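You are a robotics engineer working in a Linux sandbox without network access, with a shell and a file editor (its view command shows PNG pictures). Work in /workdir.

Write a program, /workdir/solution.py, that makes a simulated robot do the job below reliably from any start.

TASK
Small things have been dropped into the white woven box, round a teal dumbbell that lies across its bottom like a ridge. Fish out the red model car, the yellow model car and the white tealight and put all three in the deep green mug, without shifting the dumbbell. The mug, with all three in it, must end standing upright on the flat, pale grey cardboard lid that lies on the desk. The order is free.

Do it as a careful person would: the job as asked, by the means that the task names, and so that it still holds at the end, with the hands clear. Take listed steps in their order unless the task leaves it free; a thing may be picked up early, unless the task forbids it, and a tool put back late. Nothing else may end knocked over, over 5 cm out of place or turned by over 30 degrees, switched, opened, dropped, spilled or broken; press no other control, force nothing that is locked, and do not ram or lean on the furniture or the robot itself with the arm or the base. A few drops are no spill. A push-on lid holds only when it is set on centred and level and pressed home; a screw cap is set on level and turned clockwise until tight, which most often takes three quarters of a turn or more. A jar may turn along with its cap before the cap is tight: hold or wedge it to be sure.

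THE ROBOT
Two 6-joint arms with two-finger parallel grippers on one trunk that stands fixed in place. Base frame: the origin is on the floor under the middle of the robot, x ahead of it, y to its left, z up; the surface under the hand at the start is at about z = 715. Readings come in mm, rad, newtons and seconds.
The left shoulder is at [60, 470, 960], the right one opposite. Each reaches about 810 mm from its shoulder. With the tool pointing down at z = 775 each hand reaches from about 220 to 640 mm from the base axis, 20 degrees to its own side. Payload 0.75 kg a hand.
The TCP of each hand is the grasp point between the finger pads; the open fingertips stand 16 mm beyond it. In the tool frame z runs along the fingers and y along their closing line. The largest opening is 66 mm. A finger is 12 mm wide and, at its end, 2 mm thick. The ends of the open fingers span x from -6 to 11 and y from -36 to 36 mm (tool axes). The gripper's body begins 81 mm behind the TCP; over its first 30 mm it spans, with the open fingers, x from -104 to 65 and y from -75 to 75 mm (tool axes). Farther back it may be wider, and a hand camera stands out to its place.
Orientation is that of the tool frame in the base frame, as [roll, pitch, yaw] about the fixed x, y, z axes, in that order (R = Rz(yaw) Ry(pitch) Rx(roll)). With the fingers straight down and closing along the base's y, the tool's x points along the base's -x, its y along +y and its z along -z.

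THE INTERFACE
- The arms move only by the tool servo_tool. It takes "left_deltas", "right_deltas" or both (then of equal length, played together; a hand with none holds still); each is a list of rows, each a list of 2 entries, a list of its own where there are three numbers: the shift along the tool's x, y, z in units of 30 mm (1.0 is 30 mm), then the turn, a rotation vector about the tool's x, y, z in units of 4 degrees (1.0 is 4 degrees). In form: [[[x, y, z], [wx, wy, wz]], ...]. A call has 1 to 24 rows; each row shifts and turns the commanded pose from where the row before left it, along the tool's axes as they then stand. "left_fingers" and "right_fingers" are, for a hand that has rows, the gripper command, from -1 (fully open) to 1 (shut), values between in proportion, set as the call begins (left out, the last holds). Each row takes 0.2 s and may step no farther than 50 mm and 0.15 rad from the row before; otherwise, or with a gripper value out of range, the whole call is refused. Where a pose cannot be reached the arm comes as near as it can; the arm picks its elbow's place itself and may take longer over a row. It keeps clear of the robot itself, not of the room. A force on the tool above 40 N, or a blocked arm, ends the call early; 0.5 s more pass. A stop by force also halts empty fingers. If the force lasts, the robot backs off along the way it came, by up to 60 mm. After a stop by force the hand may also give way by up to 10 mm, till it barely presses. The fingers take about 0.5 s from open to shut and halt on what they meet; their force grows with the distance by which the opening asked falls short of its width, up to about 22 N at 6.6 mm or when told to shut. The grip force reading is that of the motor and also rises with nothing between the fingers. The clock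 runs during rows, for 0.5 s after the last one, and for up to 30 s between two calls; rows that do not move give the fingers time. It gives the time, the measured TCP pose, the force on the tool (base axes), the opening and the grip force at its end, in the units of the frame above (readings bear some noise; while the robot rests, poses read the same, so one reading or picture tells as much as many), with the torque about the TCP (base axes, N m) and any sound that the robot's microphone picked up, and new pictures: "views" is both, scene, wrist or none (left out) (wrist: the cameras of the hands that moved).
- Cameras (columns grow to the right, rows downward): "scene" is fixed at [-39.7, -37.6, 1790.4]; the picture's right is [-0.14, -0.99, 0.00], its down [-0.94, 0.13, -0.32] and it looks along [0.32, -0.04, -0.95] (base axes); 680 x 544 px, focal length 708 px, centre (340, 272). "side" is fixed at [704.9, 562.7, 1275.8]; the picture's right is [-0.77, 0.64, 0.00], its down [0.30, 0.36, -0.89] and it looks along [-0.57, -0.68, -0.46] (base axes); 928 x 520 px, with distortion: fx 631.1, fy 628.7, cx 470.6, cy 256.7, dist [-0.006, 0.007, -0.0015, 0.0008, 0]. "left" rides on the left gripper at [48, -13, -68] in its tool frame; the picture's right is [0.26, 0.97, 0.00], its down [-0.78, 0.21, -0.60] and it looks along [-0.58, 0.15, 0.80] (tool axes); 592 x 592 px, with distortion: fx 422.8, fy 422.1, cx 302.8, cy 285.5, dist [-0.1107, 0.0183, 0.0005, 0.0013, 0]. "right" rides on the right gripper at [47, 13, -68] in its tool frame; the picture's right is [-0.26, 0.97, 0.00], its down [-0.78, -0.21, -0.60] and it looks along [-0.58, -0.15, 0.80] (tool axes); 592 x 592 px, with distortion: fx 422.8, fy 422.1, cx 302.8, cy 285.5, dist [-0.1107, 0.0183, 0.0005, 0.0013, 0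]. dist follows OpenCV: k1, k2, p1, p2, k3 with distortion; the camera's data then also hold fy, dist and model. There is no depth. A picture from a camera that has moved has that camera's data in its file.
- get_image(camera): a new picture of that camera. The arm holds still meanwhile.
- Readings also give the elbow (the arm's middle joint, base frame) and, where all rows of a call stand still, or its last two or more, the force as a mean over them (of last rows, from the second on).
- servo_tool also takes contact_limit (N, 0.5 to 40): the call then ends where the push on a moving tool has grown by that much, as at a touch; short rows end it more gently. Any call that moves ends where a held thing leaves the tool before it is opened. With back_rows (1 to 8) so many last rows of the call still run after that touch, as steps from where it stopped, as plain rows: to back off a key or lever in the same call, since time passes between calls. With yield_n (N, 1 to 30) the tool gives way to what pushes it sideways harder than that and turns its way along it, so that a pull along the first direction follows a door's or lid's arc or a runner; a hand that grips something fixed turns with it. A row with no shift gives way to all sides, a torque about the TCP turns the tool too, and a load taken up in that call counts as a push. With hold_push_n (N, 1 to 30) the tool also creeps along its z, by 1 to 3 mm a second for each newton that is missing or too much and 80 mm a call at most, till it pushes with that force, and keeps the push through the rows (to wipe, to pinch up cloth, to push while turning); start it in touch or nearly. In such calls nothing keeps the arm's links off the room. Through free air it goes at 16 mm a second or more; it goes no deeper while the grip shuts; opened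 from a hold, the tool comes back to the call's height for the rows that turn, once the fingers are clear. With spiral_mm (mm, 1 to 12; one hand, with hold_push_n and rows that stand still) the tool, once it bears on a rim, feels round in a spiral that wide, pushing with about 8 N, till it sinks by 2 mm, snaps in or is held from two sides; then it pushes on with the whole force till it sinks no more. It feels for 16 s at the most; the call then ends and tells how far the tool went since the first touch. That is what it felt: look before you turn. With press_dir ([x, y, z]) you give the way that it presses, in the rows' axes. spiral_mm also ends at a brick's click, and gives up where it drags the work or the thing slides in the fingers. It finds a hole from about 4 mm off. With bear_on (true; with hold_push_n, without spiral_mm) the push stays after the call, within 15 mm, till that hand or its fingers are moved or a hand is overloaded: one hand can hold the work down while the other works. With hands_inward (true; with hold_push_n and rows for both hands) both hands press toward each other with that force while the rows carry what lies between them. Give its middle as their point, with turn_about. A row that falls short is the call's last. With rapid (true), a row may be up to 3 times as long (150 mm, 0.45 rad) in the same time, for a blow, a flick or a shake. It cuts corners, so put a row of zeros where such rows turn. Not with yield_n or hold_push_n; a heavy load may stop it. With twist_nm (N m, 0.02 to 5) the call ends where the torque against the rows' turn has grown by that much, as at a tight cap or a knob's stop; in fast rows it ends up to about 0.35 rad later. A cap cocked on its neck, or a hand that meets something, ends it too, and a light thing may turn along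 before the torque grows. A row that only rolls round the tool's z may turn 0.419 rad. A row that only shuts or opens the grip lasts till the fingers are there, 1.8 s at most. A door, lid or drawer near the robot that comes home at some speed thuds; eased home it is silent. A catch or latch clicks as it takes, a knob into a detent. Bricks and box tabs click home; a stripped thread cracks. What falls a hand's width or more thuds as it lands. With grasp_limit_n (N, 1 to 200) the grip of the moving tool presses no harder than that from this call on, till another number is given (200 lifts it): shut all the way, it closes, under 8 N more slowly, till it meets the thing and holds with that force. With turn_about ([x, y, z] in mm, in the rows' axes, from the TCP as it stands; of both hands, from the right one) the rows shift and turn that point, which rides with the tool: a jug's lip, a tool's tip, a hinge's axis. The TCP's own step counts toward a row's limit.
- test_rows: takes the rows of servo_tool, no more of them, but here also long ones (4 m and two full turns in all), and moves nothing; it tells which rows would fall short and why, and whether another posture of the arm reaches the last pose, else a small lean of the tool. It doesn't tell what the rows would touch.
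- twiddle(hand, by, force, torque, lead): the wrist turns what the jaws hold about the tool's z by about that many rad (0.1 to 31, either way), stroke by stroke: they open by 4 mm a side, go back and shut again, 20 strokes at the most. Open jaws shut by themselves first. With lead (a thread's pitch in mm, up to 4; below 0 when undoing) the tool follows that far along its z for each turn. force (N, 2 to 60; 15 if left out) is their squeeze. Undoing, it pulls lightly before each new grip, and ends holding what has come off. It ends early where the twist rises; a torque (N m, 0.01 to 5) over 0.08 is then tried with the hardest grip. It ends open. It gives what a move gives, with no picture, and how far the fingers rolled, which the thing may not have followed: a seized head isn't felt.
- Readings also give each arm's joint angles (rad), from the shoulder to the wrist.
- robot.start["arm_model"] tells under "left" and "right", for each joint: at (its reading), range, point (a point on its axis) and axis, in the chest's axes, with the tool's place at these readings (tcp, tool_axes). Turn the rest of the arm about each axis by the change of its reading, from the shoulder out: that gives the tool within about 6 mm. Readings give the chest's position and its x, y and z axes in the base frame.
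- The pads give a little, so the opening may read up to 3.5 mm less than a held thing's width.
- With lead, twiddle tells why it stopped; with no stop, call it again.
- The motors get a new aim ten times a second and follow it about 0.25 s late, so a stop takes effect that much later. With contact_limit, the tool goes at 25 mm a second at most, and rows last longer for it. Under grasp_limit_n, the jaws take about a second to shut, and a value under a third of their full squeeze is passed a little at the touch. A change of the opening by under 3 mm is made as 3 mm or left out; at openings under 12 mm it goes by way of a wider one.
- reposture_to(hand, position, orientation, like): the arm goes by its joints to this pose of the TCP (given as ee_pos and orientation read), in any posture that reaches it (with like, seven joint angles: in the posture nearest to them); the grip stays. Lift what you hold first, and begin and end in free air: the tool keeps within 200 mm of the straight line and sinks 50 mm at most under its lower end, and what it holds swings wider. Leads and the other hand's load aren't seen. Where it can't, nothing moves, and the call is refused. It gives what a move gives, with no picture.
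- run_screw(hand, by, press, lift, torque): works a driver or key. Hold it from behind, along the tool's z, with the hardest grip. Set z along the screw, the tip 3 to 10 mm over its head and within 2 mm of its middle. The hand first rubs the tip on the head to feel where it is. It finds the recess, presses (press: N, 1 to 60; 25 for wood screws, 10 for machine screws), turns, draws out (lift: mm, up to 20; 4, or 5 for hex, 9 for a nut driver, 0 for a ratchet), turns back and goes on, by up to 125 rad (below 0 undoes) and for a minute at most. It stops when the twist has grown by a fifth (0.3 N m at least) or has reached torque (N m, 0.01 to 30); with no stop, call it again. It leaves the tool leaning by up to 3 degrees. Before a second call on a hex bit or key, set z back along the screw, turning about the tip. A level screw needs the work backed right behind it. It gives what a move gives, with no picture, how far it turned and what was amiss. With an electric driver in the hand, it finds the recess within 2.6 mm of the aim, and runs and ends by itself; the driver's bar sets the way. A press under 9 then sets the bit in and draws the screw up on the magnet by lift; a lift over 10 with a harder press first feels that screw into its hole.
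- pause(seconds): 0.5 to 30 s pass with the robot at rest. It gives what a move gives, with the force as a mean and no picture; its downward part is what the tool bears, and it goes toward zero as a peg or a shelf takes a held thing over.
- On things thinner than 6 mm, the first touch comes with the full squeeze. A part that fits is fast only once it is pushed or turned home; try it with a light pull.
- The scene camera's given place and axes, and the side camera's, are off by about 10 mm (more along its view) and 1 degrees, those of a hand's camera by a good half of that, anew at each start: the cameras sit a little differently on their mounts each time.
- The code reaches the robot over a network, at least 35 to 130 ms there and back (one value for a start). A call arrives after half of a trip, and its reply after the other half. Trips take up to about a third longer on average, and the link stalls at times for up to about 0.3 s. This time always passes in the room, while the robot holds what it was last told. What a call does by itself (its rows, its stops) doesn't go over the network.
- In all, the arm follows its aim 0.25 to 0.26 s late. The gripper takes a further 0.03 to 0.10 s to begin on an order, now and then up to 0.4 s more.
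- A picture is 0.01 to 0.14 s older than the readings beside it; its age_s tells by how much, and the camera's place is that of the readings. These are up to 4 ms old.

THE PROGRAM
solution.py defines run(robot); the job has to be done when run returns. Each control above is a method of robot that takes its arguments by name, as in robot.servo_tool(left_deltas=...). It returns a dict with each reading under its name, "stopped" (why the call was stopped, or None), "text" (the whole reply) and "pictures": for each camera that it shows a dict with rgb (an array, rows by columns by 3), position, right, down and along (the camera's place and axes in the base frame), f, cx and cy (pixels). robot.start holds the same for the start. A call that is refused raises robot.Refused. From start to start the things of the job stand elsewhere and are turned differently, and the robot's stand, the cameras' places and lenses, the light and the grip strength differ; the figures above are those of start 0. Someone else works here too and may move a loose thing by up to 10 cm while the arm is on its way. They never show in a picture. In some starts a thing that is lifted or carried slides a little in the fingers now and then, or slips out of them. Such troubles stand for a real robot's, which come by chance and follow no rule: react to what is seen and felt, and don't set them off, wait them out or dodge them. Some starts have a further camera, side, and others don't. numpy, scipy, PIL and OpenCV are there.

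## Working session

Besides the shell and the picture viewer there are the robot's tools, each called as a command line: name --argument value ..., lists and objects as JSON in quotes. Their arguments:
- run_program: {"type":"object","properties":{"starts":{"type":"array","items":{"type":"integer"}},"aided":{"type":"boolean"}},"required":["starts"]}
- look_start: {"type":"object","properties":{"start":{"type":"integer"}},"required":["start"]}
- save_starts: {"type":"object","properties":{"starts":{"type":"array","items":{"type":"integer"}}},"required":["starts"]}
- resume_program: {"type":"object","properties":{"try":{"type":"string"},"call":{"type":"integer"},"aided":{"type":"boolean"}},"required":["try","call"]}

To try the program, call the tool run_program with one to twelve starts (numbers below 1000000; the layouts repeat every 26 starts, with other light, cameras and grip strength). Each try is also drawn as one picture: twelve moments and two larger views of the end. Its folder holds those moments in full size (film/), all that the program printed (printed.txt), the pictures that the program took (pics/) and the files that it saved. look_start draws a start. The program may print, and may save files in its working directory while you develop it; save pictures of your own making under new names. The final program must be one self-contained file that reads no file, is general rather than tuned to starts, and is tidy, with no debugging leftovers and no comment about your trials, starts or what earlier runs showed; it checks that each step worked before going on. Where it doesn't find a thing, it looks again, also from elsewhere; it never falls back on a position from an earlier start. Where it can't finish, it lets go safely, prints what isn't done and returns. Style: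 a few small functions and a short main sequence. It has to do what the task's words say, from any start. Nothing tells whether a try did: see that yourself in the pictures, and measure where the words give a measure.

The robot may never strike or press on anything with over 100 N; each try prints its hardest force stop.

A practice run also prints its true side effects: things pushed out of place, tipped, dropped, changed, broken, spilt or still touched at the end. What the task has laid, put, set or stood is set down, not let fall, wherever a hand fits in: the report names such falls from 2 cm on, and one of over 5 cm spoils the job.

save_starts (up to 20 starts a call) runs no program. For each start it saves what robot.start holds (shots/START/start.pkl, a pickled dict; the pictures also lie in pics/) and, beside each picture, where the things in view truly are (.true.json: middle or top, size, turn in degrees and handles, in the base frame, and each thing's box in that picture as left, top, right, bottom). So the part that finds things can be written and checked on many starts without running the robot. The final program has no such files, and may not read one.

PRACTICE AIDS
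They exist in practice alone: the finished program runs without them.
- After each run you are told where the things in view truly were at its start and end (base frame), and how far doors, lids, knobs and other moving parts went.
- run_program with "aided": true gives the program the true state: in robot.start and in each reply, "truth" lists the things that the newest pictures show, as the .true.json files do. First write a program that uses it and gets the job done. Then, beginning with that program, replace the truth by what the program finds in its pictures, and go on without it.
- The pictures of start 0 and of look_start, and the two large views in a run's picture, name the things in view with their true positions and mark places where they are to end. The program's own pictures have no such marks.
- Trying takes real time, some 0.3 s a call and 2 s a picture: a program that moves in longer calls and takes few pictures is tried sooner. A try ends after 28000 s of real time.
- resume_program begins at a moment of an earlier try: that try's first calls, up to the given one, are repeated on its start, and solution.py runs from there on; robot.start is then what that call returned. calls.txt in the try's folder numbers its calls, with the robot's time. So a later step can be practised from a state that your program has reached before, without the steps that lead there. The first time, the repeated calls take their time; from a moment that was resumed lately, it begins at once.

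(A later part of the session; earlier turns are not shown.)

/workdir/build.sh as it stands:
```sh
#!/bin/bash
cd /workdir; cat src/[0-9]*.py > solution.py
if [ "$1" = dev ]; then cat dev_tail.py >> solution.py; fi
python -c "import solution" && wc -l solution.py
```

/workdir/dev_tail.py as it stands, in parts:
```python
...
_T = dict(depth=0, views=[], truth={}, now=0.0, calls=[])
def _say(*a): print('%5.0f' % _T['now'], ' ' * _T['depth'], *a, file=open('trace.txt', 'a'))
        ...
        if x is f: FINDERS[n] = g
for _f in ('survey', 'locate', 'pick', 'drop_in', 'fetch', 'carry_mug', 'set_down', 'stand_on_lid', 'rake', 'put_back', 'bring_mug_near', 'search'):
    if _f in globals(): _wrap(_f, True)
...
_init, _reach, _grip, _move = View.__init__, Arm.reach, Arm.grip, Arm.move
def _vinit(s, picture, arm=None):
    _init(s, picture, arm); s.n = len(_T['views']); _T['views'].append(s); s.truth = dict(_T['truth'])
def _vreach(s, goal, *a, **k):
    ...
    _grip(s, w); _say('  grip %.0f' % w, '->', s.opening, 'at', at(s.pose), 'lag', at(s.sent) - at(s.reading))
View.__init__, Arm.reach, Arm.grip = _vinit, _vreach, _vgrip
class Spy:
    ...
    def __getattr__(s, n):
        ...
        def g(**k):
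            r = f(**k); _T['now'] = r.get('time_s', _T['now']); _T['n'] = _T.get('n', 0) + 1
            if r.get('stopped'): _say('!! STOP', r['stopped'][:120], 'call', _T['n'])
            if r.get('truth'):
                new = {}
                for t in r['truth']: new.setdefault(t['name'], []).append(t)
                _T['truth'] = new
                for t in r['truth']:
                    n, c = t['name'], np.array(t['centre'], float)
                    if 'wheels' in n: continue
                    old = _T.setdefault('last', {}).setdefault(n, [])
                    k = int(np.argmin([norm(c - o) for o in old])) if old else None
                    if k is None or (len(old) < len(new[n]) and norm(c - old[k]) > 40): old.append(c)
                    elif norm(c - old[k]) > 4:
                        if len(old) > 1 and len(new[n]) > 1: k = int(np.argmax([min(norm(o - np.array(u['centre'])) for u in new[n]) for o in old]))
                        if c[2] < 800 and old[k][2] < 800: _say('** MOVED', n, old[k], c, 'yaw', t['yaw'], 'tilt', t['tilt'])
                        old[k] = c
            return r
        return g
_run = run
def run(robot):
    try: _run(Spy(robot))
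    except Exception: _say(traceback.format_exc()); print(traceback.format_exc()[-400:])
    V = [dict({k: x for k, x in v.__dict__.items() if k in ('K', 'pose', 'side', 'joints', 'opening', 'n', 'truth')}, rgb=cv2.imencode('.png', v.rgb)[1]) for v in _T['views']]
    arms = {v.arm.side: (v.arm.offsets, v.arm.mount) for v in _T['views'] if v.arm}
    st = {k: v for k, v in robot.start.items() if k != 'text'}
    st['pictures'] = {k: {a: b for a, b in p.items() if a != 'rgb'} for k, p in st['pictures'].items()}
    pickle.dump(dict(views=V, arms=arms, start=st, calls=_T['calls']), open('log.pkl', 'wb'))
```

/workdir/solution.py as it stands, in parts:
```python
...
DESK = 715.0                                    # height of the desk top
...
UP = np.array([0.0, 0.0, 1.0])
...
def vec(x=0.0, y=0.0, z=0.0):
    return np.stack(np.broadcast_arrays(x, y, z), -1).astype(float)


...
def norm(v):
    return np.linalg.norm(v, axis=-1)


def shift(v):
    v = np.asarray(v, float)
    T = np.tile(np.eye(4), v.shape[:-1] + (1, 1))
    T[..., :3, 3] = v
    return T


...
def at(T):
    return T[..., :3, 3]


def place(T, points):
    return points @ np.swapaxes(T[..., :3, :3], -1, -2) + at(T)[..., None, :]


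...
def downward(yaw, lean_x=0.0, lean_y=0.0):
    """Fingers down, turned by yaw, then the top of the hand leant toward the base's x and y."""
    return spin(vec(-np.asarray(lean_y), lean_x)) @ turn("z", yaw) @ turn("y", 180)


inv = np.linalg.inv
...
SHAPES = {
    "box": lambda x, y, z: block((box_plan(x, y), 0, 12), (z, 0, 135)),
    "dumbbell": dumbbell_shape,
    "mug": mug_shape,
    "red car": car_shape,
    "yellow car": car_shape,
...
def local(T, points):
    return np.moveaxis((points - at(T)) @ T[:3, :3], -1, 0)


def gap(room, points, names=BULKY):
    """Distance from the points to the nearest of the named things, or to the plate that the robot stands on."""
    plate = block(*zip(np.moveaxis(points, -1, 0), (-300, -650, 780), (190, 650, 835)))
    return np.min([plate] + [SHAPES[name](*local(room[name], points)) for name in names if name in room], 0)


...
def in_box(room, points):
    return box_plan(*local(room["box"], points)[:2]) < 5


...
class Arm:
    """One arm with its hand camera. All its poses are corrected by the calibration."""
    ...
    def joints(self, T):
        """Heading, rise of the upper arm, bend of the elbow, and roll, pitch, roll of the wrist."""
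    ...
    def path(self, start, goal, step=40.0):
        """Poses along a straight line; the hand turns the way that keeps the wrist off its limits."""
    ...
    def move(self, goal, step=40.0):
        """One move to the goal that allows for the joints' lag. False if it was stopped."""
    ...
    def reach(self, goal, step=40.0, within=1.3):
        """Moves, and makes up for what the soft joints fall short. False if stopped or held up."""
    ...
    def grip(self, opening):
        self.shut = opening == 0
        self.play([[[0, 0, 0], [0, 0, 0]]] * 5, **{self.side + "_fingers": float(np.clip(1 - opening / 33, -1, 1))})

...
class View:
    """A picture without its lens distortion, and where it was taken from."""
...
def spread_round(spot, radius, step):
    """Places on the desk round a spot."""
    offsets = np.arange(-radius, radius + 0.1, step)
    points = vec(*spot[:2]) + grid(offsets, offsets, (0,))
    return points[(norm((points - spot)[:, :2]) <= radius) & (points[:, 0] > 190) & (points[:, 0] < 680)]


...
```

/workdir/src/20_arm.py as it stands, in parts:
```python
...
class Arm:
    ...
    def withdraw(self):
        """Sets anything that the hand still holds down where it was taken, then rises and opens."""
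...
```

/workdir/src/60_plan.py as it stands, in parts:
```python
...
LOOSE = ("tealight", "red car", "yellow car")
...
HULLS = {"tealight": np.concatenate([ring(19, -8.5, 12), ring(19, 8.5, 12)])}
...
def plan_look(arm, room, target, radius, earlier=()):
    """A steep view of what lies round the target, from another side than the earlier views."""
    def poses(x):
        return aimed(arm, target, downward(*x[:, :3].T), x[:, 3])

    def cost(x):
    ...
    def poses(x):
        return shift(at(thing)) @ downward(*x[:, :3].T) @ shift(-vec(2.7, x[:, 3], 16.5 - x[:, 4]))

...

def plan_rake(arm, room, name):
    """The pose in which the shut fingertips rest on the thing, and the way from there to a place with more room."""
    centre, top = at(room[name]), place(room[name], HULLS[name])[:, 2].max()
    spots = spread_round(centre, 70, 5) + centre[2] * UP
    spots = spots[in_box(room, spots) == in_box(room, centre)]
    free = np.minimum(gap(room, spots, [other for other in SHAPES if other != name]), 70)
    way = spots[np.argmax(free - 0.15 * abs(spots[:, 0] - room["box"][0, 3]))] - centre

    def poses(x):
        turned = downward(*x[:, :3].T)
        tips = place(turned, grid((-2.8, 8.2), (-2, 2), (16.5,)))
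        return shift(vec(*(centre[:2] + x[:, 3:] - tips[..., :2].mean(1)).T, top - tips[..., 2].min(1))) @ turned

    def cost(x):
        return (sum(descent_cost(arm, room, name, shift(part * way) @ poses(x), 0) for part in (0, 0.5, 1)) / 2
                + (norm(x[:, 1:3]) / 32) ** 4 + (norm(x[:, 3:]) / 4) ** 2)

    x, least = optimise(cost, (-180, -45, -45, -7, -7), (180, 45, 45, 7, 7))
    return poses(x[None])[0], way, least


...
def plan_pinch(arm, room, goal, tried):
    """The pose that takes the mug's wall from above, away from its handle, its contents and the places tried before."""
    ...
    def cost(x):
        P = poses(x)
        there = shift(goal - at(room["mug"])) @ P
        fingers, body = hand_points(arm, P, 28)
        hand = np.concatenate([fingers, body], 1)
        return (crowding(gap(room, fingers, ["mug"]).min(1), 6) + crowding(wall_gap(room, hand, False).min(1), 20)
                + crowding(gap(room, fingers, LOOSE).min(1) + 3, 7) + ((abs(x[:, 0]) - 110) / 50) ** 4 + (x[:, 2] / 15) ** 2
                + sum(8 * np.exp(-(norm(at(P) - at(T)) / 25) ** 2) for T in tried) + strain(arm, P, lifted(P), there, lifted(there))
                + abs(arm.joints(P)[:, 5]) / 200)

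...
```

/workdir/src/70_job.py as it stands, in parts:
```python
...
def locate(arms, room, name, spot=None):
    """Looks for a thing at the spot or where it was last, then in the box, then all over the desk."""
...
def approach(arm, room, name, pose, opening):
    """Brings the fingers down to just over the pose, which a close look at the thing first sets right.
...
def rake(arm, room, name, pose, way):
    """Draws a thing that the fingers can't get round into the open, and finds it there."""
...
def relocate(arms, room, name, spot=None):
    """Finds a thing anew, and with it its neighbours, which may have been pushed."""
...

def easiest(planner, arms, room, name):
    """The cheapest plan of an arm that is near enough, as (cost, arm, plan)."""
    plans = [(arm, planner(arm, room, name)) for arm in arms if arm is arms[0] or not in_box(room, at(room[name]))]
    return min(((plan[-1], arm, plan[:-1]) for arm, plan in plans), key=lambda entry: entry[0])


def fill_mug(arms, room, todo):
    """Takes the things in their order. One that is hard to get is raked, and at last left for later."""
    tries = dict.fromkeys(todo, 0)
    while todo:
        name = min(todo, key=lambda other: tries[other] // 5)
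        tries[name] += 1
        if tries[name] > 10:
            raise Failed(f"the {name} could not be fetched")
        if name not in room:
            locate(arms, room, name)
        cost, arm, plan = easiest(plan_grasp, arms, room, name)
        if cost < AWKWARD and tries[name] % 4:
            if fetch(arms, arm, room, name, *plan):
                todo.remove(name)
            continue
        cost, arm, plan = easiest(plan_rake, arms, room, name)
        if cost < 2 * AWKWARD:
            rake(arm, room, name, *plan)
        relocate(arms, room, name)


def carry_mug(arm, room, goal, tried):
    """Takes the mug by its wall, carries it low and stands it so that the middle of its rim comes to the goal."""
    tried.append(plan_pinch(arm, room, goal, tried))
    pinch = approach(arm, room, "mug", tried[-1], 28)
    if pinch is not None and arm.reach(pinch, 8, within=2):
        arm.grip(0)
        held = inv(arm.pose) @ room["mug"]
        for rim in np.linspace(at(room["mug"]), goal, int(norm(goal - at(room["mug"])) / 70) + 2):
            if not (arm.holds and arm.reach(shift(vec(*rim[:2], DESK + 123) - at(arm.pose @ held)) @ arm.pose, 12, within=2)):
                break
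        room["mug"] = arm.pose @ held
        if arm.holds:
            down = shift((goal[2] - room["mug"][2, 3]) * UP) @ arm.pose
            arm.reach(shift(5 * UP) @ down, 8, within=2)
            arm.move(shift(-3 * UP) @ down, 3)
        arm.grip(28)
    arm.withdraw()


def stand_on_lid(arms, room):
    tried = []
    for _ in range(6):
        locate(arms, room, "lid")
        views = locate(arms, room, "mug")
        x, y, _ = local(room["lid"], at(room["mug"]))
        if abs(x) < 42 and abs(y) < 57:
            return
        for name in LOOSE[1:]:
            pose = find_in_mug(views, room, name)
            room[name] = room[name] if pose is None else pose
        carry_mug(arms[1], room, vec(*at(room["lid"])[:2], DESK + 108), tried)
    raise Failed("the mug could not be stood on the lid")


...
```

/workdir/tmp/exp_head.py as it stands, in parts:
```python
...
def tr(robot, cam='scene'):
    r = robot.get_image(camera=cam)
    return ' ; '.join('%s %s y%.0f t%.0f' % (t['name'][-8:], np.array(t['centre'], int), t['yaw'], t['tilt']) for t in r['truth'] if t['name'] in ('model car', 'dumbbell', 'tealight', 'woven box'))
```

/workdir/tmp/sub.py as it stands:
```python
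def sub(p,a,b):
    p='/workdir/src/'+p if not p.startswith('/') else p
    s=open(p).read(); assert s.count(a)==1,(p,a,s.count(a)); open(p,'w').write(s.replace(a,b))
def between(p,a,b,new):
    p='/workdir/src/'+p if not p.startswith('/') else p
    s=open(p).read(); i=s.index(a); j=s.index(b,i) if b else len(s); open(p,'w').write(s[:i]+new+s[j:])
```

```bash
cd /workdir && python - <<'E'
import sys; sys.path.insert(0,'tmp')
from sub import *
between('70_job.py','def carry_mug(','def stand_on_lid(','''def carry_mug(arm, room, goal, tried):
    """Takes the mug by its wall, carries it low and stands it so that the middle of its rim comes to the goal."""
    pinch = plan_pinch(arm, room, goal, tried)
    tried.append(inv(room["mug"]) @ pinch)
    pinch = approach(arm, room, "mug", pinch, 28)
    if pinch is not None and arm.reach(pinch, 8, within=2):
        arm.grip(0)
        pinch, start = arm.pose, at(room["mug"])
        for rim in np.linspace(start, goal, int(norm(goal - start) / 70) + 2):
            if not (arm.holds and arm.reach(shift(vec(*rim[:2], DESK + 123) - start) @ pinch, 12, within=2)):
                break
        room["mug"] = shift((at(arm.pose) - at(pinch)) * (1, 1, 0)) @ room["mug"]
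        if arm.holds:
            down = shift(vec(*at(room["mug"])[:2], goal[2]) - start) @ pinch
            arm.reach(shift(5 * UP) @ down, 8, within=2)
            arm.move(shift(-3 * UP) @ down, 3)
        arm.grip(28)
    arm.withdraw()


''')
sub('60_plan.py',"sum(8 * np.exp(-(norm(at(P) - at(T)) / 25) ** 2) for T in tried)","sum(8 * np.exp(-(norm(at(P) - at(room[\"mug\"] @ T)) / 25) ** 2) for T in tried)")
between('70_job.py','def easiest(','def fill_mug(','''def easiest(planner, arms, room, name):
    """The best plan of either arm, as (cost, arm, plan); the left arm is preferred."""
    plans = [planner(arm, room, name) for arm in arms]
    k = int(plans[1][-1] + 6 < plans[0][-1])
    return plans[k][-1], arms[k], plans[k][:-1]


''')
between('60_plan.py','def plan_rake(','    def poses(x):\n        turned = downward(*x[:, :3].T)\n        tips','''def way_out(room, name):
    """The way from a thing to the place near it that has most room."""
    centre = at(room[name])
    spots = spread_round(centre, 70, 5) + centre[2] * UP
    spots = spots[in_box(room, spots) == in_box(room, centre)]
    free = np.minimum(gap(room, spots, [other for other in SHAPES if other != name]), 70)
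    return spots[np.argmax(free - 0.15 * abs(spots[:, 0] - room["box"][0, 3]))] - centre


def plan_rake(arm, room, name):
    """The pose in which the shut fingertips rest on the thing, and the way along which they draw it."""
    centre, top, way = at(room[name]), place(room[name], HULLS[name])[:, 2].max(), way_out(room, name)

''')
p='/workdir/dev_tail.py'
sub(p,"    _init(s, picture, arm); s.n = len(_T['views']); _T['views'].append(s); s.truth = dict(_T['truth'])",
"""    _init(s, picture, arm); s.n = len(_T['views']); s.truth = dict(_T['truth'])
    s.rec = dict({k: x for k, x in s.__dict__.items() if k in ('K', 'pose', 'side', 'joints', 'opening', 'n', 'truth')}, rgb=cv2.imencode('.png', s.rgb)[1]); _T['views'].append(s.rec)
    if arm: _T.setdefault('arms', {})[arm.side] = arm
_cal = calibrate
def calibrate(arms, views):
    r = _cal(arms, views)
    for v in views: v.rec['pose'] = v.pose
    return r""")
between(p,"    V = [dict({k: x for k, x in v.__dict__","    st = {k: v for k","""    V = _T['views']; arms = {h: (a.offsets, a.mount) for h, a in _T['arms'].items()}
    import resource; _say('peak MB', resource.getrusage(0).ru_maxrss // 1024)
""")
sub(p,"'rake', 'put_back', 'bring_mug_near', 'search')","'rake', 'bring_mug_near', 'search')")
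sub(p,"calls=_T['calls']), open","calls=_T['calls'], moves=_T.get('moves')), open")
sub(p,"View.__init__, Arm.reach, Arm.grip = _vinit, _vreach, _vgrip","""def _vmove(s, goal, *a):
    w = s.ways.copy(); p = s.pose; r = _move(s, goal, *a)
    _T.setdefault('moves', []).append((_T['now'], s.side, p, goal, s.pose, w, s.ways.copy(), s.joints(s.sent) - s.joints(s.reading), s.joints(s.pose) - s.joints(goal))); return r
View.__init__, Arm.reach, Arm.grip, Arm.move = _vinit, _vreach, _vgrip, _vmove""")
sub(p,"if c[2] < 800 and old[k][2] < 800: _say(","if c[2] < 800 and old[k][2] < 800 and not (_T.get('carry') and n in ('mug', 'model car', 'tealight') and c[1] < _T['carry']): _say(")
sub(p,"_run = run\n","""_sol = stand_on_lid
def stand_on_lid(arms, room):
    _T['carry'] = room['box'][1, 3] - 160; _sol(arms, room)
_run = run
""")
E
cat > tmp/sabotage.py <<'E'

_fill, _way = fill_mug, way_out
def fill_mug(arms, room, todo):
    global way_out
    rng = np.random.default_rng(int(abs(arms[0].robot.start['left_ee_pos'][0]) * 10))
    for name in LOOSE:
        for attempt in range(2):
            if name not in room: locate(arms, room, name)
            x, y, _ = local(room['box'], at(room[name])); side = np.sign(x) if name != 'yellow car' else rng.choice([-1, 1])
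            lim = (87, 116, 56) if name == 'tealight' else (90, 104, 68)
            gx = side * rng.choice([lim[0], lim[0], 75, 62, 8]); gy = np.sign(y) * rng.choice([lim[1], lim[1], lim[2], 85])
            if abs(gx) < 10 and name != 'yellow car': gx = -side * 2 if name == 'tealight' else side * 62
            goal = place(room['box'], vec(gx, gy)[None])[0]; w = (goal - at(room[name])) * (1, 1, 0)
            way_out = lambda room, name: w
            cost, arm, plan = easiest(plan_rake, arms[:1] * 2, room, name); way_out = _way
            _say('SABOTAGE', name, gx, gy, cost); before = at(room[name]).copy()
            if cost < 30:
                rake(arm, room, name, *plan); relocate(arms, room, name)
                if norm(at(room[name]) - goal) < 20: break
    _say('SABOTAGE done')
    _fill(arms, room, todo)
E
cat > rep.py <<'E'
import sys,glob,re,numpy as np
for d in sorted(glob.glob('/workdir/runs/%03d_start*'%int(sys.argv[1])),key=lambda d:int(d.split('start')[1])):
    try: T=open(d+'/trace.txt').read().splitlines()
    except Exception: print(d,'no trace'); continue
    n=lambda k:sum(k in l for l in T)
    print('==',d.split('/')[-1],'t',T[-1].split()[0],T[-1].split()[-1],'MB picks',n('> pick'),'drop',n('> drop_in'),'rake',n('> rake'),'carry',n('> carry_mug'),'search',n('> search'),'reachF',sum('reach <' in l and 'False' in l for l in T),'recheckNone',sum('recheck' in l and '-> None' in l for l in T),open(d+'/printed.txt').read().strip()[-200:])
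    for l in T:
        if 'STOP' in l or 'Traceback' in l or ('calibrate' in l and 'False' in l) or 'MOVED woven' in l or 'MOVED dumbbell [3' in l or 'MOVED dumbbell [4' in l or 'MOVED box' in l: print('   ',re.sub(' +',' ',l)[:110])
E
./build.sh dev && cat tmp/sabotage.py >> solution.py && python -c "import solution"
```

```text
1310 solution.py
```

run_program --starts '[53,57,59,69,72,67]' --aided true

```text
start 53: the program ran to its end; ended at 864 s after 488 calls; force stops 1, the hardest at 40 N; side effects: none; picture: runs/014_start53/film.png
truly, at the start (base frame, mm): model car middle [330.0, 230.0, 738.0], turned -90.0 degrees; mug middle [300.0, -102.0, 762.0], turned 122.0 degrees; model car middle [290.0, 70.0, 738.0], turned -90.0 degrees; tealight middle [370.0, 70.0, 731.0], turned -90.0 degrees; box lid middle [274.0, -300.0, 721.0], turned 174.0 degrees; dumbbell middle [330.0, 150.0, 756.0], turned 0.0 degrees; woven box middle [330.0, 150.0, 782.0], turned -90.0 degrees; model car rear wheels middle [290.0, 89.0, 729.0], turned to -0.0 degrees (shut 0.0, open 360.0); model car front wheels middle [330.0, 211.0, 729.0], turned to -0.0 degrees (shut 0.0, open 360.0); model car front wheels middle [290.0, 51.0, 729.0], turned to -0.0 degrees (shut 0.0, open 360.0); model car rear wheels middle [330.0, 249.0, 729.0], turned to -0.0 degrees (shut 0.0, open 360.0); massage ball middle [560.0, 140.0, 752.0], turned -90.0 degrees; timer dial middle [524.0, -16.0, 759.0], turned to 0.0 degrees (shut 0.0, open 270.0); massage ball middle [560.0, 220.0, 752.0], turned -90.0 degrees; ball tray middle [560.0, 180.0, 730.0], turned -90.0 degrees; start key middle [507.0, -95.0, 751.0], slid to -0.0 (shut 0.0, open 2.0)
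truly, at the end (base frame, mm): model car middle [276.0, -293.0, 792.0], turned -51.0 degrees; mug middle [265.0, -285.0, 775.0], turned 118.0 degrees; model car middle [267.0, -301.0, 764.0], turned 126.0 degrees; tealight middle [288.0, -304.0, 743.0], turned -136.0 degrees; box lid middle [274.0, -300.0, 721.0], turned 174.0 degrees; dumbbell middle [330.0, 170.0, 756.0], turned -1.0 degrees; model car front wheels middle [286.0, -312.0, 795.0], turned to 104.6 degrees (shut 0.0, open 360.0); model car rear wheels middle [281.0, -316.0, 767.0], turned to 186.6 degrees (shut 0.0, open 360.0); model car rear wheels middle [266.0, -286.0, 776.0], turned to 79.0 degrees (shut 0.0, open 360.0); model car front wheels middle [262.0, -290.0, 747.0], turned to 242.2 degrees (shut 0.0, open 360.0); left pedal middle [620.0, -638.0, 896.0], turned to -0.0 degrees (shut 0.0, open 360.0); woven box middle [329.0, 171.0, 782.0], turned -92.0 degrees; face cloth middle [611.0, -371.0, 718.0], its own corners [[456.0, -213.0, 718.0], [453.0, -515.0, 718.0], [757.0, -523.0, 718.0], [759.0, -221.0, 718.0]], 100% lying open; massage ball middle [560.0, 220.0, 752.0], turned -90.0 degrees
truly, parts that move: model car rear wheels turns from 0 (shut) to 360 (open) degrees: -0 at the start, -0 to -0 on the way, 0 at the end; model car front wheels turns from 0 (shut) to 360 (open) degrees: -0 at the start, -0 to 1.8 on the way, 1.8 at the end; model car front wheels turns from 0 (shut) to 360 (open) degrees: -0 at the start, -0 to -0 on the way, 0 at the end; model car rear wheels turns from 0 (shut) to 360 (open) degrees: -0 at the start, -0 to 1.8 on the way, 1.8 at the end; timer dial turns from 0 (shut) to 270 (open) degrees: 0 at the start, 0 to 0 on the way, 0 at the end; start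 key slides from 0 (shut) to 2 (open) mm: -0 at the start, -0 to -0 on the way, -0 at the end; model car rear wheels turns from 0 (shut) to 360 (open) degrees: -0 at the start, -0 to 186.5 on the way, 186.5 at the end; model car front wheels turns from 0 (shut) to 360 (open) degrees: -0 at the start, -0 to 106.9 on the way, 104.6 at the end

start 57: the program ran to its end; ended at 765 s after 436 calls; force stops 0; side effects: none; picture: runs/014_start57/film.png
truly, at the start (base frame, mm): model car middle [430.0, 280.0, 738.0], turned -90.0 degrees; mug middle [377.0, -32.0, 762.0], turned -62.0 degrees; model car middle [390.0, 120.0, 738.0], turned -90.0 degrees; tealight middle [470.0, 120.0, 731.0], turned -90.0 degrees; box lid middle [412.0, -284.0, 721.0], turned 154.0 degrees; dumbbell middle [430.0, 200.0, 756.0], turned 0.0 degrees; woven box middle [430.0, 200.0, 782.0], turned -90.0 degrees; model car rear wheels middle [390.0, 139.0, 729.0], turned to -0.0 degrees (shut 0.0, open 360.0); model car front wheels middle [430.0, 261.0, 729.0], turned to -0.0 degrees (shut 0.0, open 360.0); model car front wheels middle [390.0, 101.0, 729.0], turned to -0.0 degrees (shut 0.0, open 360.0); model car rear wheels middle [430.0, 299.0, 729.0], turned to -0.0 degrees (shut 0.0, open 360.0); start key middle [607.0, -45.0, 751.0], slid to -0.0 (shut 0.0, open 2.0); timer dial middle [625.0, 34.0, 759.0], turned to 0.0 degrees (shut 0.0, open 270.0); stretch timer middle [620.0, 0.0, 733.0], turned -90.0 degrees; massage ball middle [660.0, 190.0, 752.0], turned -90.0 degrees; massage ball middle [660.0, 270.0, 752.0], turned -90.0 degrees
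truly, at the end (base frame, mm): model car middle [367.0, -15.0, 738.0], turned 119.0 degrees; mug middle [376.0, -32.0, 762.0], turned -61.0 degrees; model car middle [365.0, -25.0, 777.0], turned -108.0 degrees; tealight middle [498.0, 98.0, 742.0], turned -97.0 degrees; box lid middle [412.0, -284.0, 721.0], turned 154.0 degrees; dumbbell middle [432.0, 199.0, 756.0], turned 0.0 degrees; woven box middle [432.0, 199.0, 782.0], turned -90.0 degrees
truly, parts that move: model car rear wheels turns from 0 (shut) to 360 (open) degrees: -0 at the start, -0 to -0 on the way, -0 at the end; model car front wheels turns from 0 (shut) to 360 (open) degrees: -0 at the start, -0 to -0 on the way, -0 at the end; model car front wheels turns from 0 (shut) to 360 (open) degrees: -0 at the start, -0 to -0 on the way, -0 at the end; model car rear wheels turns from 0 (shut) to 360 (open) degrees: -0 at the start, -0 to -0 on the way, -0 at the end; start key slides from 0 (shut) to 2 (open) mm: -0 at the start, -0 to -0 on the way, -0 at the end; timer dial turns from 0 (shut) to 270 (open) degrees: 0 at the start, 0 to 0 on the way, 0 at the end; model car front wheels turns from 0 (shut) to 360 (open) degrees: -0 at the start, -27.2 to 297.6 on the way, 288.9 at the end; left pedal turns from 0 (shut) to 360 (open) degrees: -0 at the start, -0 to -0 on the way, -0 at the end
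Stopped: the yellow car was not found. Not done: the yellow car into the mug, the mug onto the lid.

start 59: the program ran to its end; ended at 867 s after 502 calls; force stops 0; side effects: none; picture: runs/014_start59/film.png
truly, at the start (base frame, mm): model car middle [380.0, 180.0, 738.0], turned -90.0 degrees; mug middle [396.0, -146.0, 762.0], turned 39.0 degrees; model car middle [340.0, 20.0, 738.0], turned -90.0 degrees; tealight middle [420.0, 20.0, 731.0], turned -90.0 degrees; box lid middle [358.0, -377.0, 721.0], turned -145.0 degrees; dumbbell middle [380.0, 100.0, 756.0], turned 0.0 degrees; woven box middle [380.0, 100.0, 782.0], turned -90.0 degrees; model car rear wheels middle [340.0, 39.0, 729.0], turned to -0.0 degrees (shut 0.0, open 360.0); start key middle [557.0, -145.0, 751.0], slid to -0.0 (shut 0.0, open 2.0); model car front wheels middle [340.0, 1.0, 729.0], turned to -0.0 degrees (shut 0.0, open 360.0); model car front wheels middle [380.0, 161.0, 729.0], turned to -0.0 degrees (shut 0.0, open 360.0); hourglass middle [685.0, -205.0, 777.0], turned -90.0 degrees; model car rear wheels middle [380.0, 199.0, 729.0], turned to -0.0 degrees (shut 0.0, open 360.0); stretch timer middle [570.0, -100.0, 733.0], turned -90.0 degrees; timer dial middle [575.0, -65.0, 759.0], turned to 0.0 degrees (shut 0.0, open 270.0); face cloth middle [661.0, -421.0, 718.0], its own corners [[506.0, -263.0, 718.0], [503.0, -565.0, 718.0], [807.0, -573.0, 718.0], [809.0, -271.0, 718.0]], 100% lying open
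truly, at the end (base frame, mm): model car middle [357.0, -374.0, 795.0], turned -57.0 degrees; mug middle [372.0, -366.0, 775.0], turned 34.0 degrees; model car middle [358.0, -376.0, 763.0], turned -150.0 degrees; tealight middle [350.0, -374.0, 743.0], turned 170.0 degrees; box lid middle [358.0, -377.0, 721.0], turned -145.0 degrees; dumbbell middle [380.0, 103.0, 756.0], turned 0.0 degrees; model car front wheels middle [367.0, -393.0, 791.0], turned to -42.7 degrees (shut 0.0, open 360.0); model car front wheels middle [341.0, -385.0, 772.0], turned to -74.3 degrees (shut 0.0, open 360.0); model car rear wheels middle [347.0, -362.0, 781.0], turned to -182.6 degrees (shut 0.0, open 360.0); model car rear wheels middle [374.0, -367.0, 772.0], turned to -291.4 degrees (shut 0.0, open 360.0); dumbbell middle [630.0, 400.0, 741.0], turned -6.0 degrees; left pedal middle [670.0, -688.0, 896.0], turned to -0.0 degrees (shut 0.0, open 360.0)
truly, parts that move: model car rear wheels turns from 0 (shut) to 360 (open) degrees: -0 at the start, -0 to -0 on the way, 0 at the end; start key slides from 0 (shut) to 2 (open) mm: -0 at the start, -0 to -0 on the way, -0 at the end; model car front wheels turns from 0 (shut) to 360 (open) degrees: -0 at the start, -0 to -0 on the way, 0 at the end; model car front wheels turns from 0 (shut) to 360 (open) degrees: -0 at the start, -0 to -0 on the way, 0 at the end; model car rear wheels turns from 0 (shut) to 360 (open) degrees: -0 at the start, -0 to -0 on the way, 0 at the end; timer dial turns from 0 (shut) to 270 (open) degrees: 0 at the start, 0 to 0 on the way, 0 at the end; model car rear wheels turns from 0 (shut) to 360 (open) degrees: -0 at the start, -163.2 to 196.9 on the way, -145.1 at the end; model car front wheels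 turns from 0 (shut) to 360 (open) degrees: -0 at the start, -170.3 to 7 on the way, -49.2 at the end

start 69: the program ran to its end; ended at 864 s after 475 calls; force stops 0; side effects: none; picture: runs/014_start69/film.png
truly, at the start (base frame, mm): model car middle [330.0, 180.0, 738.0], turned -90.0 degrees; mug middle [331.0, -155.0, 762.0], turned 0.0 degrees; model car middle [290.0, 20.0, 738.0], turned -90.0 degrees; tealight middle [370.0, 20.0, 731.0], turned -90.0 degrees; box lid middle [317.0, -377.0, 721.0], turned 141.0 degrees; dumbbell middle [330.0, 100.0, 756.0], turned 0.0 degrees; woven box middle [330.0, 100.0, 782.0], turned -90.0 degrees; model car rear wheels middle [290.0, 39.0, 729.0], turned to -0.0 degrees (shut 0.0, open 360.0); model car front wheels middle [290.0, 1.0, 729.0], turned to -0.0 degrees (shut 0.0, open 360.0); model car front wheels middle [330.0, 161.0, 729.0], turned to -0.0 degrees (shut 0.0, open 360.0); timer dial middle [524.0, -66.0, 759.0], turned to 0.0 degrees (shut 0.0, open 270.0); model car rear wheels middle [330.0, 199.0, 729.0], turned to -0.0 degrees (shut 0.0, open 360.0); massage ball middle [560.0, 90.0, 752.0], turned -90.0 degrees; stretch timer middle [520.0, -100.0, 733.0], turned -90.0 degrees; start key middle [507.0, -145.0, 751.0], slid to -0.0 (shut 0.0, open 2.0); massage ball middle [560.0, 170.0, 752.0], turned -90.0 degrees
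truly, at the end (base frame, mm): model car middle [412.0, 164.0, 738.0], turned -91.0 degrees; mug middle [331.0, -155.0, 762.0], turned 0.0 degrees; model car middle [312.0, -154.0, 752.0], turned 127.0 degrees; tealight middle [320.0, -167.0, 730.0], turned -69.0 degrees; box lid middle [317.0, -377.0, 721.0], turned 141.0 degrees; dumbbell middle [330.0, 100.0, 756.0], turned 0.0 degrees; dumbbell middle [580.0, 400.0, 741.0], turned -6.0 degrees; model car rear wheels middle [325.0, -170.0, 748.0], turned to -95.7 degrees (shut 0.0, open 360.0); left pedal middle [620.0, -688.0, 896.0], turned to -0.0 degrees (shut 0.0, open 360.0); model car rear wheels middle [413.0, 183.0, 729.0], turned to 5.8 degrees (shut 0.0, open 360.0); face cloth middle [611.0, -421.0, 718.0], its own corners [[456.0, -263.0, 718.0], [453.0, -565.0, 718.0], [757.0, -573.0, 718.0], [759.0, -271.0, 718.0]], 100% lying open; model car front wheels middle [303.0, -141.0, 738.0], turned to 140.7 degrees (shut 0.0, open 360.0); dumbbell middle [590.0, 300.0, 741.0], turned 5.0 degrees; model car front wheels middle [412.0, 145.0, 729.0], turned to -5.8 degrees (shut 0.0, open 360.0); woven box middle [330.0, 100.0, 782.0], turned -90.0 degrees
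truly, parts that move: model car rear wheels turns from 0 (shut) to 360 (open) degrees: -0 at the start, -0.2 to -0 on the way, -0.2 at the end; model car front wheels turns from 0 (shut) to 360 (open) degrees: -0 at the start, -0.2 to -0 on the way, -0.2 at the end; model car front wheels turns from 0 (shut) to 360 (open) degrees: -0 at the start, -0 to -0 on the way, -0 at the end; timer dial turns from 0 (shut) to 270 (open) degrees: 0 at the start, 0 to 0 on the way, 0 at the end; model car rear wheels turns from 0 (shut) to 360 (open) degrees: -0 at the start, -0 to -0 on the way, -0 at the end; start key slides from 0 (shut) to 2 (open) mm: -0 at the start, -0 to -0 on the way, -0 at the end; model car rear wheels turns from 0 (shut) to 360 (open) degrees: -0 at the start, -0.2 to 5.8 on the way, 5.8 at the end; left pedal turns from 0 (shut) to 360 (open) degrees: -0 at the start, -0 to -0 on the way, -0 at the end
Stopped: the yellow car could not be fetched. Not done: the yellow car into the mug, the mug onto the lid.

start 72: the program ran to its end; ended at 611 s after 339 calls; force stops 0; side effects: none; picture: runs/014_start72/film.png
truly, at the start (base frame, mm): model car middle [430.0, 230.0, 738.0], turned -90.0 degrees; mug middle [468.0, -75.0, 762.0], turned -13.0 degrees; model car middle [390.0, 70.0, 738.0], turned -90.0 degrees; tealight middle [470.0, 70.0, 731.0], turned -90.0 degrees; box lid middle [423.0, -358.0, 721.0], turned 91.0 degrees; dumbbell middle [430.0, 150.0, 756.0], turned 0.0 degrees; woven box middle [430.0, 150.0, 782.0], turned -90.0 degrees; model car front wheels middle [430.0, 211.0, 729.0], turned to -0.0 degrees (shut 0.0, open 360.0); model car rear wheels middle [390.0, 89.0, 729.0], turned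 to -0.0 degrees (shut 0.0, open 360.0); model car rear wheels middle [430.0, 249.0, 729.0], turned to -0.0 degrees (shut 0.0, open 360.0); model car front wheels middle [390.0, 51.0, 729.0], turned to -0.0 degrees (shut 0.0, open 360.0); start key middle [607.0, -95.0, 751.0], slid to -0.0 (shut 0.0, open 2.0); massage ball middle [660.0, 140.0, 752.0], turned -90.0 degrees; massage ball middle [660.0, 220.0, 752.0], turned -90.0 degrees; ball tray middle [660.0, 180.0, 730.0], turned -90.0 degrees; timer dial middle [624.0, -16.0, 759.0], turned to 0.0 degrees (shut 0.0, open 270.0)
truly, at the end (base frame, mm): model car middle [434.0, -339.0, 783.0], turned -62.0 degrees; mug middle [439.0, -361.0, 775.0], turned -17.0 degrees; model car middle [409.0, -370.0, 783.0], turned 37.0 degrees; tealight middle [427.0, -356.0, 743.0], turned -42.0 degrees; box lid middle [423.0, -358.0, 721.0], turned 91.0 degrees; dumbbell middle [430.0, 150.0, 756.0], turned 0.0 degrees; model car rear wheels middle [413.0, -363.0, 802.0], turned to -459.9 degrees (shut 0.0, open 360.0); model car rear wheels middle [428.0, -346.0, 802.0], turned to -74.7 degrees (shut 0.0, open 360.0); model car front wheels middle [415.0, -361.0, 764.0], turned to -134.8 degrees (shut 0.0, open 360.0); model car front wheels middle [428.0, -346.0, 764.0], turned to 17.4 degrees (shut 0.0, open 360.0); woven box middle [430.0, 150.0, 782.0], turned -90.0 degrees
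truly, parts that move: model car front wheels turns from 0 (shut) to 360 (open) degrees: -0 at the start, -0 to -0 on the way, 0 at the end; model car rear wheels turns from 0 (shut) to 360 (open) degrees: -0 at the start, -0 to -0 on the way, 0 at the end; model car rear wheels turns from 0 (shut) to 360 (open) degrees: -0 at the start, -0 to -0 on the way, 0 at the end; model car front wheels turns from 0 (shut) to 360 (open) degrees: -0 at the start, -0 to -0 on the way, 0 at the end; start key slides from 0 (shut) to 2 (open) mm: -0 at the start, -0 to -0 on the way, -0 at the end; timer dial turns from 0 (shut) to 270 (open) degrees: 0 at the start, 0 to 0 on the way, 0 at the end; model car rear wheels turns from 0 (shut) to 360 (open) degrees: -0 at the start, -368 to 233 on the way, -368 at the end; model car front wheels turns from 0 (shut) to 360 (open) degrees: -0 at the start, -61.4 to 230.2 on the way, -61.4 at the end

start 67: the program ran to its end; ended at 380 s after 202 calls; force stops 0; side effects: none; picture: runs/014_start67/film.png
truly, at the start (base frame, mm): model car middle [380.0, 330.0, 738.0], turned -90.0 degrees; mug middle [317.0, -1.0, 762.0], turned 27.0 degrees; model car middle [340.0, 170.0, 738.0], turned -90.0 degrees; tealight middle [420.0, 170.0, 731.0], turned -90.0 degrees; box lid middle [333.0, -296.0, 721.0], turned -143.0 degrees; dumbbell middle [380.0, 250.0, 756.0], turned 0.0 degrees; start key middle [557.0, 5.0, 751.0], slid to -0.0 (shut 0.0, open 2.0); woven box middle [380.0, 250.0, 782.0], turned -90.0 degrees; model car front wheels middle [340.0, 151.0, 729.0], turned to -0.0 degrees (shut 0.0, open 360.0); timer dial middle [575.0, 85.0, 759.0], turned to 0.0 degrees (shut 0.0, open 270.0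); stretch timer middle [570.0, 50.0, 733.0], turned -90.0 degrees; model car rear wheels middle [340.0, 189.0, 729.0], turned to -0.0 degrees (shut 0.0, open 360.0); model car front wheels middle [380.0, 311.0, 729.0], turned to -0.0 degrees (shut 0.0, open 360.0); model car rear wheels middle [380.0, 349.0, 729.0], turned to -0.0 degrees (shut 0.0, open 360.0); hourglass middle [685.0, -55.0, 777.0], turned -90.0 degrees; massage ball middle [610.0, 240.0, 752.0], turned -90.0 degrees
truly, at the end (base frame, mm): model car middle [380.0, 330.0, 738.0], turned -90.0 degrees; mug middle [317.0, -1.0, 762.0], turned 27.0 degrees; model car middle [319.0, 144.0, 738.0], turned -89.0 degrees; tealight middle [384.0, 182.0, 731.0], turned -90.0 degrees; box lid middle [333.0, -296.0, 721.0], turned -143.0 degrees; dumbbell middle [380.0, 250.0, 756.0], turned 0.0 degrees; woven box middle [380.0, 250.0, 782.0], turned -90.0 degrees; left pedal middle [670.0, -538.0, 896.0], turned to -0.0 degrees (shut 0.0, open 360.0); model car rear wheels middle [319.0, 163.0, 729.0], turned to 264.0 degrees (shut 0.0, open 360.0); massage ball middle [610.0, 320.0, 752.0], turned -90.0 degrees; dumbbell middle [630.0, 550.0, 741.0], turned -6.0 degrees; dumbbell middle [640.0, 450.0, 741.0], turned 5.0 degrees; model car front wheels middle [319.0, 125.0, 729.0], turned to 253.4 degrees (shut 0.0, open 360.0)
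truly, parts that move: start key slides from 0 (shut) to 2 (open) mm: -0 at the start, -0 to -0 on the way, -0 at the end; model car front wheels turns from 0 (shut) to 360 (open) degrees: -0 at the start, -0 to -0 on the way, 0 at the end; timer dial turns from 0 (shut) to 270 (open) degrees: 0 at the start, 0 to 0 on the way, 0 at the end; model car rear wheels turns from 0 (shut) to 360 (open) degrees: -0 at the start, -0 to -0 on the way, 0 at the end; model car front wheels turns from 0 (shut) to 360 (open) degrees: -0 at the start, -0 to -0 on the way, 0 at the end; model car rear wheels turns from 0 (shut) to 360 (open) degrees: -0 at the start, -0 to -0 on the way, 0 at the end; left pedal turns from 0 (shut) to 360 (open) degrees: -0 at the start, -0 to -0 on the way, -0 at the end; model car front wheels turns from 0 (shut) to 360 (open) degrees: -0 at the start, -0 to 253.4 on the way, 253.4 at the end
Stopped: the red car was not found. Not done: the tealight into the mug, the red car into the mug, the yellow car into the mug, the mug onto the lid.
```

```bash
cd /workdir; python rep.py 14; cat > tr.sh <<'E'
#!/bin/bash
# tr.sh run start from to [more]
f=/workdir/runs/$(printf %03d $1)_start$2/trace.txt
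ex="fit_solid\|find_outline\|< search\|< locate\|> locate\|> search\|grip [1-9]\|> fetch\|< fetch\|plan_[a-z]*#[0-9]* R"
[ -z "$5" ] && ex="$ex\|reach <.* True"
grep -v "$ex" $f | awk -v a=$3 -v b=$4 '$1>=a && $1<=b' | sed -e 's/  */ /g' -e 's/\. / /g' -e 's/\.\]/]/g' -e 's/ t0 sx0//g' -e 's/\[ /[/g' | cut -c1-${W:-165}
E
chmod +x tr.sh; ./tr.sh 14 67 80 400
```

```text
== 014_start53 t 864 305 MB picks 5 drop 3 rake 15 carry 1 search 21 reachF 2 recheckNone 6 
     300 ** MOVED woven box [330. 150. 782.] [325. 175. 782.] yaw -92.0 tilt 0
     621 ** MOVED dumbbell [330. 150. 756.] [580. 450. 741.] yaw -6.0 tilt 0
     710 !! STOP stopped in row 1 (left hand): the force on the tool passed its limit at 40 N (the readings are fr
     756 ** MOVED woven box [325. 175. 782.] [329. 171. 782.] yaw -92.0 tilt 0
     793 ** MOVED dumbbell [325. 175. 756.] [580. 450. 741.] yaw -6.0 tilt 0
== 014_start57 t 765 298 MB picks 4 drop 2 rake 5 carry 0 search 9 reachF 1 recheckNone 2 Stopped: the yellow car was not found. Not done: the yellow car into the mug, the mug onto the lid.
     387 !! STOP stopped in row 3 (left hand): the held thing left the tool; the commanded pose is now the measure
== 014_start59 t 867 302 MB picks 7 drop 4 rake 9 carry 2 search 19 reachF 0 recheckNone 5 
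== 014_start67 t 380 307 MB picks 0 drop 0 rake 3 carry 0 search 3 reachF 0 recheckNone 0 Stopped: the red car was not found. Not done: the tealight into the mug, the red car into the mug, the yellow car into the mug, the mug onto the lid.
== 014_start69 t 864 304 MB picks 2 drop 2 rake 19 carry 0 search 19 reachF 0 recheckNone 11 Stopped: the yellow car could not be fetched. Not done: the yellow car into the mug, the mug onto the lid.
== 014_start72 t 611 303 MB picks 3 drop 3 rake 5 carry 1 search 9 reachF 0 recheckNone 1 
 83 calibrate#0 (L R) (v1 v2 v3 v4..) -> (arr1169 True) 14s 
 83 find_box#1 <[381.1 248.9 760.1] y-0> arr1169 -> <[379.7 246.1 715 ] y-0> 0s 
 83 find_tealight#2 (v12 v13 v14 v15..) tealight [379.7 246.1 715 ] 175 -> <[421.2 168.2 732.7] y0> 2s TRUE [420 170 731] y-90 t0
 83 find_car#3 (v12 v13 v14 v15..) red car [379.7 246.1 715 ] 175 -> <[341 168.7 736.9] y89 t2 sx1> 1s TRUE [380 330 738] y-90 t0 ; [340 170 738] y-90 t0
 83 find_car#4 (v12 v13 v14 v15..) yellow car [379.7 246.1 715 ] 175 -> <[381.7 328.7 736.3] y90 t1 sx1> 1s TRUE [380 330 738] y-90 t0 ; [340 170 738] y-90 t0
 83 find_mug#5 (v1 v3 v5 v7..) mug [400 -100 0] 330 -> <[298.9 -9.6 811.7] y28> 3s TRUE [300.1 -9.6 810 ] y27 t0
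 83 < survey -> None 25s 
 83 plan_rake#6 L tealight -> (<[420 170.8 759.2] y-20 l-8,16> [-43.7 21.9 -0 ] 1.49) 2s 
 83 plan_rake#7 L tealight -> (<[418.8 170.8 759.2] y-35 l-5,14> [-43.7 21.9 -0 ] 1.90) 1s 
 83 SABOTAGE tealight -2.0 -56.0 1.4922443962090588
 83 > rake L tealight <[420 170.8 759.2] y-20 l-8,16> [-43.7 21.9 -0 ]
 115 grip 0 -> 0.0 at [423.1 167.9 910.7] lag [0.9 -0.5 -1.6]
 117 recheck#8 v23 tealight -> <[420.4 168.2 733.8] y0> 0s TRUE [420 170 731] y-90 t0
 127 ** MOVED tealight [420 170 731] [390 179 731] yaw -90.0 tilt 1
 129 ** MOVED tealight [390 179 731] [384 182 731] yaw -90.0 tilt 0
 133 < rake -> None 0s TRUE [384 182 731] y-90 t0
 140 find_tealight#9 (v24 v25) tealight [376.7 190.1 733.8] 170 -> <[384.6 180.3 731.8] y0> 1s TRUE [384 182 731] y-90 t0
 140 find_car#10 (v24 v25) red car [341 168.7 736.9] 100 -> <[340.6 168.3 737.5] y90> 0s TRUE [380 330 738] y-90 t0 ; [340 170 738] y-90 t0
 140 plan_rake#11 L tealight -> (<[382.2 187.8 758.1] y-6 l-10,17> [81.7 -50.5 -0 ] 32.32) 1s 
 140 plan_rake#12 L tealight -> (<[382.3 189.4 758.1] y-6 l-10,17> [81.7 -50.5 -0 ] 33.22) 1s 
 140 SABOTAGE tealight 87.0 -116.0 32.32064451996956
 140 plan_rake#13 L red car -> (<[345 168.9 770.7] y-110 l18,10> [-23.1 -7 -0 ] 1.03) 1s 
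 140 plan_rake#14 L red car -> (<[345.2 168.6 770.6] y-108 l19,11> [-23.1 -7 -0 ] 1.04) 1s 
 140 SABOTAGE red car -62.0 -85.0 1.0274922976500769
 140 > rake L red car <[345 168.9 770.7] y-110 l18,10> [-23.1 -7 -0 ]
 158 grip 0 -> 0.0 at [346.5 169.9 911.5] lag [-0.3 -2.4 13.8]
 160 recheck#15 v26 red car -> <[340.7 168.7 737.5] y90> 0s TRUE [380 330 738] y-90 t0 ; [340 170 738] y-90 t0
 172 ** MOVED model car [340 170 738] [326 159 738] yaw -90.0 tilt 0
 174 ** MOVED model car [326 159 738] [321 160 738] yaw -89.0 tilt 0
 178 < rake -> None 0s TRUE [380 330 738] y-90 t0 ; [321 160 738] y-89 t0
 183 find_car#16 (v27 v28) red car [317.6 161.7 737.5] 170 -> None 0s TRUE [380 330 738] y-90 t0 ; [321 160 738] y-89 t0
 188 find_car#17 (v29 v30) red car [379.4 166.1 735 ] 170 -> <[321.5 158.6 736.6] y90 t1 sx1> 0s TRUE [380 330 738] y-90 t0 ; [321 160 738] y-89 t0
 188 find_tealight#18 (v29 v30) tealight [384.6 180.3 731.8] 100 -> <[385.3 179.8 731 ] y0> 0s TRUE [384 182 731] y-90 t0
 188 plan_rake#19 L red car -> (<[327.7 160.8 770.1] y-100 l20,17> [-4.1 -16.3 -0 ] 1.41) 1s 
 188 plan_rake#20 L red car -> (<[329.9 165 767.8] y-10 l20,24> [-4.1 -16.3 -0 ] 1.49) 1s 
 188 SABOTAGE red car -62.0 -104.0 1.4070743183312877
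 188 > rake L red car <[327.7 160.8 770.1] y-100 l20,17> [-4.1 -16.3 -0 ]
 196 grip 0 -> 0.0 at [327.9 161.3 908.3] lag [3.7 -3 5.5]
 199 recheck#21 v31 red car -> <[321.6 158 736.7] y90 t1 sx1> 0s TRUE [380 330 738] y-90 t0 ; [321 160 738] y-89 t0
 212 ** MOVED model car [321 160 738] [320 143 738] yaw -89.0 tilt 0
 217 < rake -> None 0s TRUE [380 330 738] y-90 t0 ; [319 144 738] y-89 t0
 222 find_car#22 (v32 v33) red car [317.5 141.7 736.7] 170 -> None 0s TRUE [380 330 738] y-90 t0 ; [319 144 738] y-89 t0
 228 find_car#23 (v34 v35) red car [379.4 166.1 735 ] 170 -> <[319.6 142.8 736.6] y91 t2 sx1> 0s TRUE [380 330 738] y-90 t0 ; [319 144 738] y-89 t0
 234 find_car#24 (v36 v37) red car [319.6 142.8 736.6] 30 -> None 0s TRUE [380 330 738] y-90 t0 ; [319 144 738] y-89 t0
 240 find_car#25 (v38 v39) red car [379.9 326.1 735 ] 170 -> None 0s TRUE [380 330 738] y-90 t0 ; [319 144 738] y-89 t0
 247 find_car#26 (v40 v41) red car [319.4 156.3 735 ] 170 -> None 0s TRUE [380 330 738] y-90 t0 ; [319 144 738] y-89 t0
 253 find_car#27 (v42 v43) red car [319.9 336.3 735 ] 170 -> None 0s TRUE [380 330 738] y-90 t0 ; [319 144 738] y-89 t0
 261 find_car#28 (v44 v45) red car [439.4 156 735 ] 170 -> None 0s TRUE [380 330 738] y-90 t0 ; [319 144 738] y-89 t0
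 267 find_car#29 (v46 v47) red car [439.9 336 735 ] 170 -> None 0s TRUE [380 330 738] y-90 t0 ; [319 144 738] y-89 t0
 274 find_car#30 (v48 v49) red car [310 150 730] 170 -> None 0s TRUE [380 330 738] y-90 t0 ; [319 144 738] y-89 t0
 279 find_car#31 (v50 v51) red car [310 -50 730] 170 -> None 0s TRUE [380 330 738] y-90 t0 ; [319 144 738] y-89 t0
 287 find_car#32 (v52 v53) red car [310 350 730] 170 -> None 0s TRUE [380 330 738] y-90 t0 ; [319 144 738] y-89 t0
 292 find_car#33 (v54 v55) red car [530 150 730] 170 -> None 0s TRUE [380 330 738] y-90 t0 ; [319 144 738] y-89 t0
 303 find_car#34 (v56 v57) red car [530 -50 730] 170 -> None 0s TRUE [380 330 738] y-90 t0 ; [319 144 738] y-89 t0
 310 find_car#35 (v58 v59) red car [530 350 730] 170 -> None 0s TRUE [380 330 738] y-90 t0 ; [319 144 738] y-89 t0
 321 find_car#36 (v60 v61) red car [310 -250 730] 170 -> None 0s TRUE [380 330 738] y-90 t0 ; [319 144 738] y-89 t0
 330 find_car#37 (v62 v63) red car [310 550 730] 170 -> None 0s TRUE [380 330 738] y-90 t0 ; [319 144 738] y-89 t0
 341 find_car#38 (v64 v65) red car [530 -250 730] 170 -> None 0s TRUE [380 330 738] y-90 t0 ; [319 144 738] y-89 t0
 353 find_car#39 (v66 v67) red car [530 550 730] 170 -> None 0s TRUE [380 330 738] y-90 t0 ; [319 144 738] y-89 t0
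 364 find_car#40 (v68 v69) red car [310 -450 730] 170 -> None 0s TRUE [380 330 738] y-90 t0 ; [319 144 738] y-89 t0
 369 find_car#41 (v70 v71) red car [530 -450 730] 170 -> None 0s TRUE [380 330 738] y-90 t0 ; [319 144 738] y-89 t0
 380 peak MB 307
```

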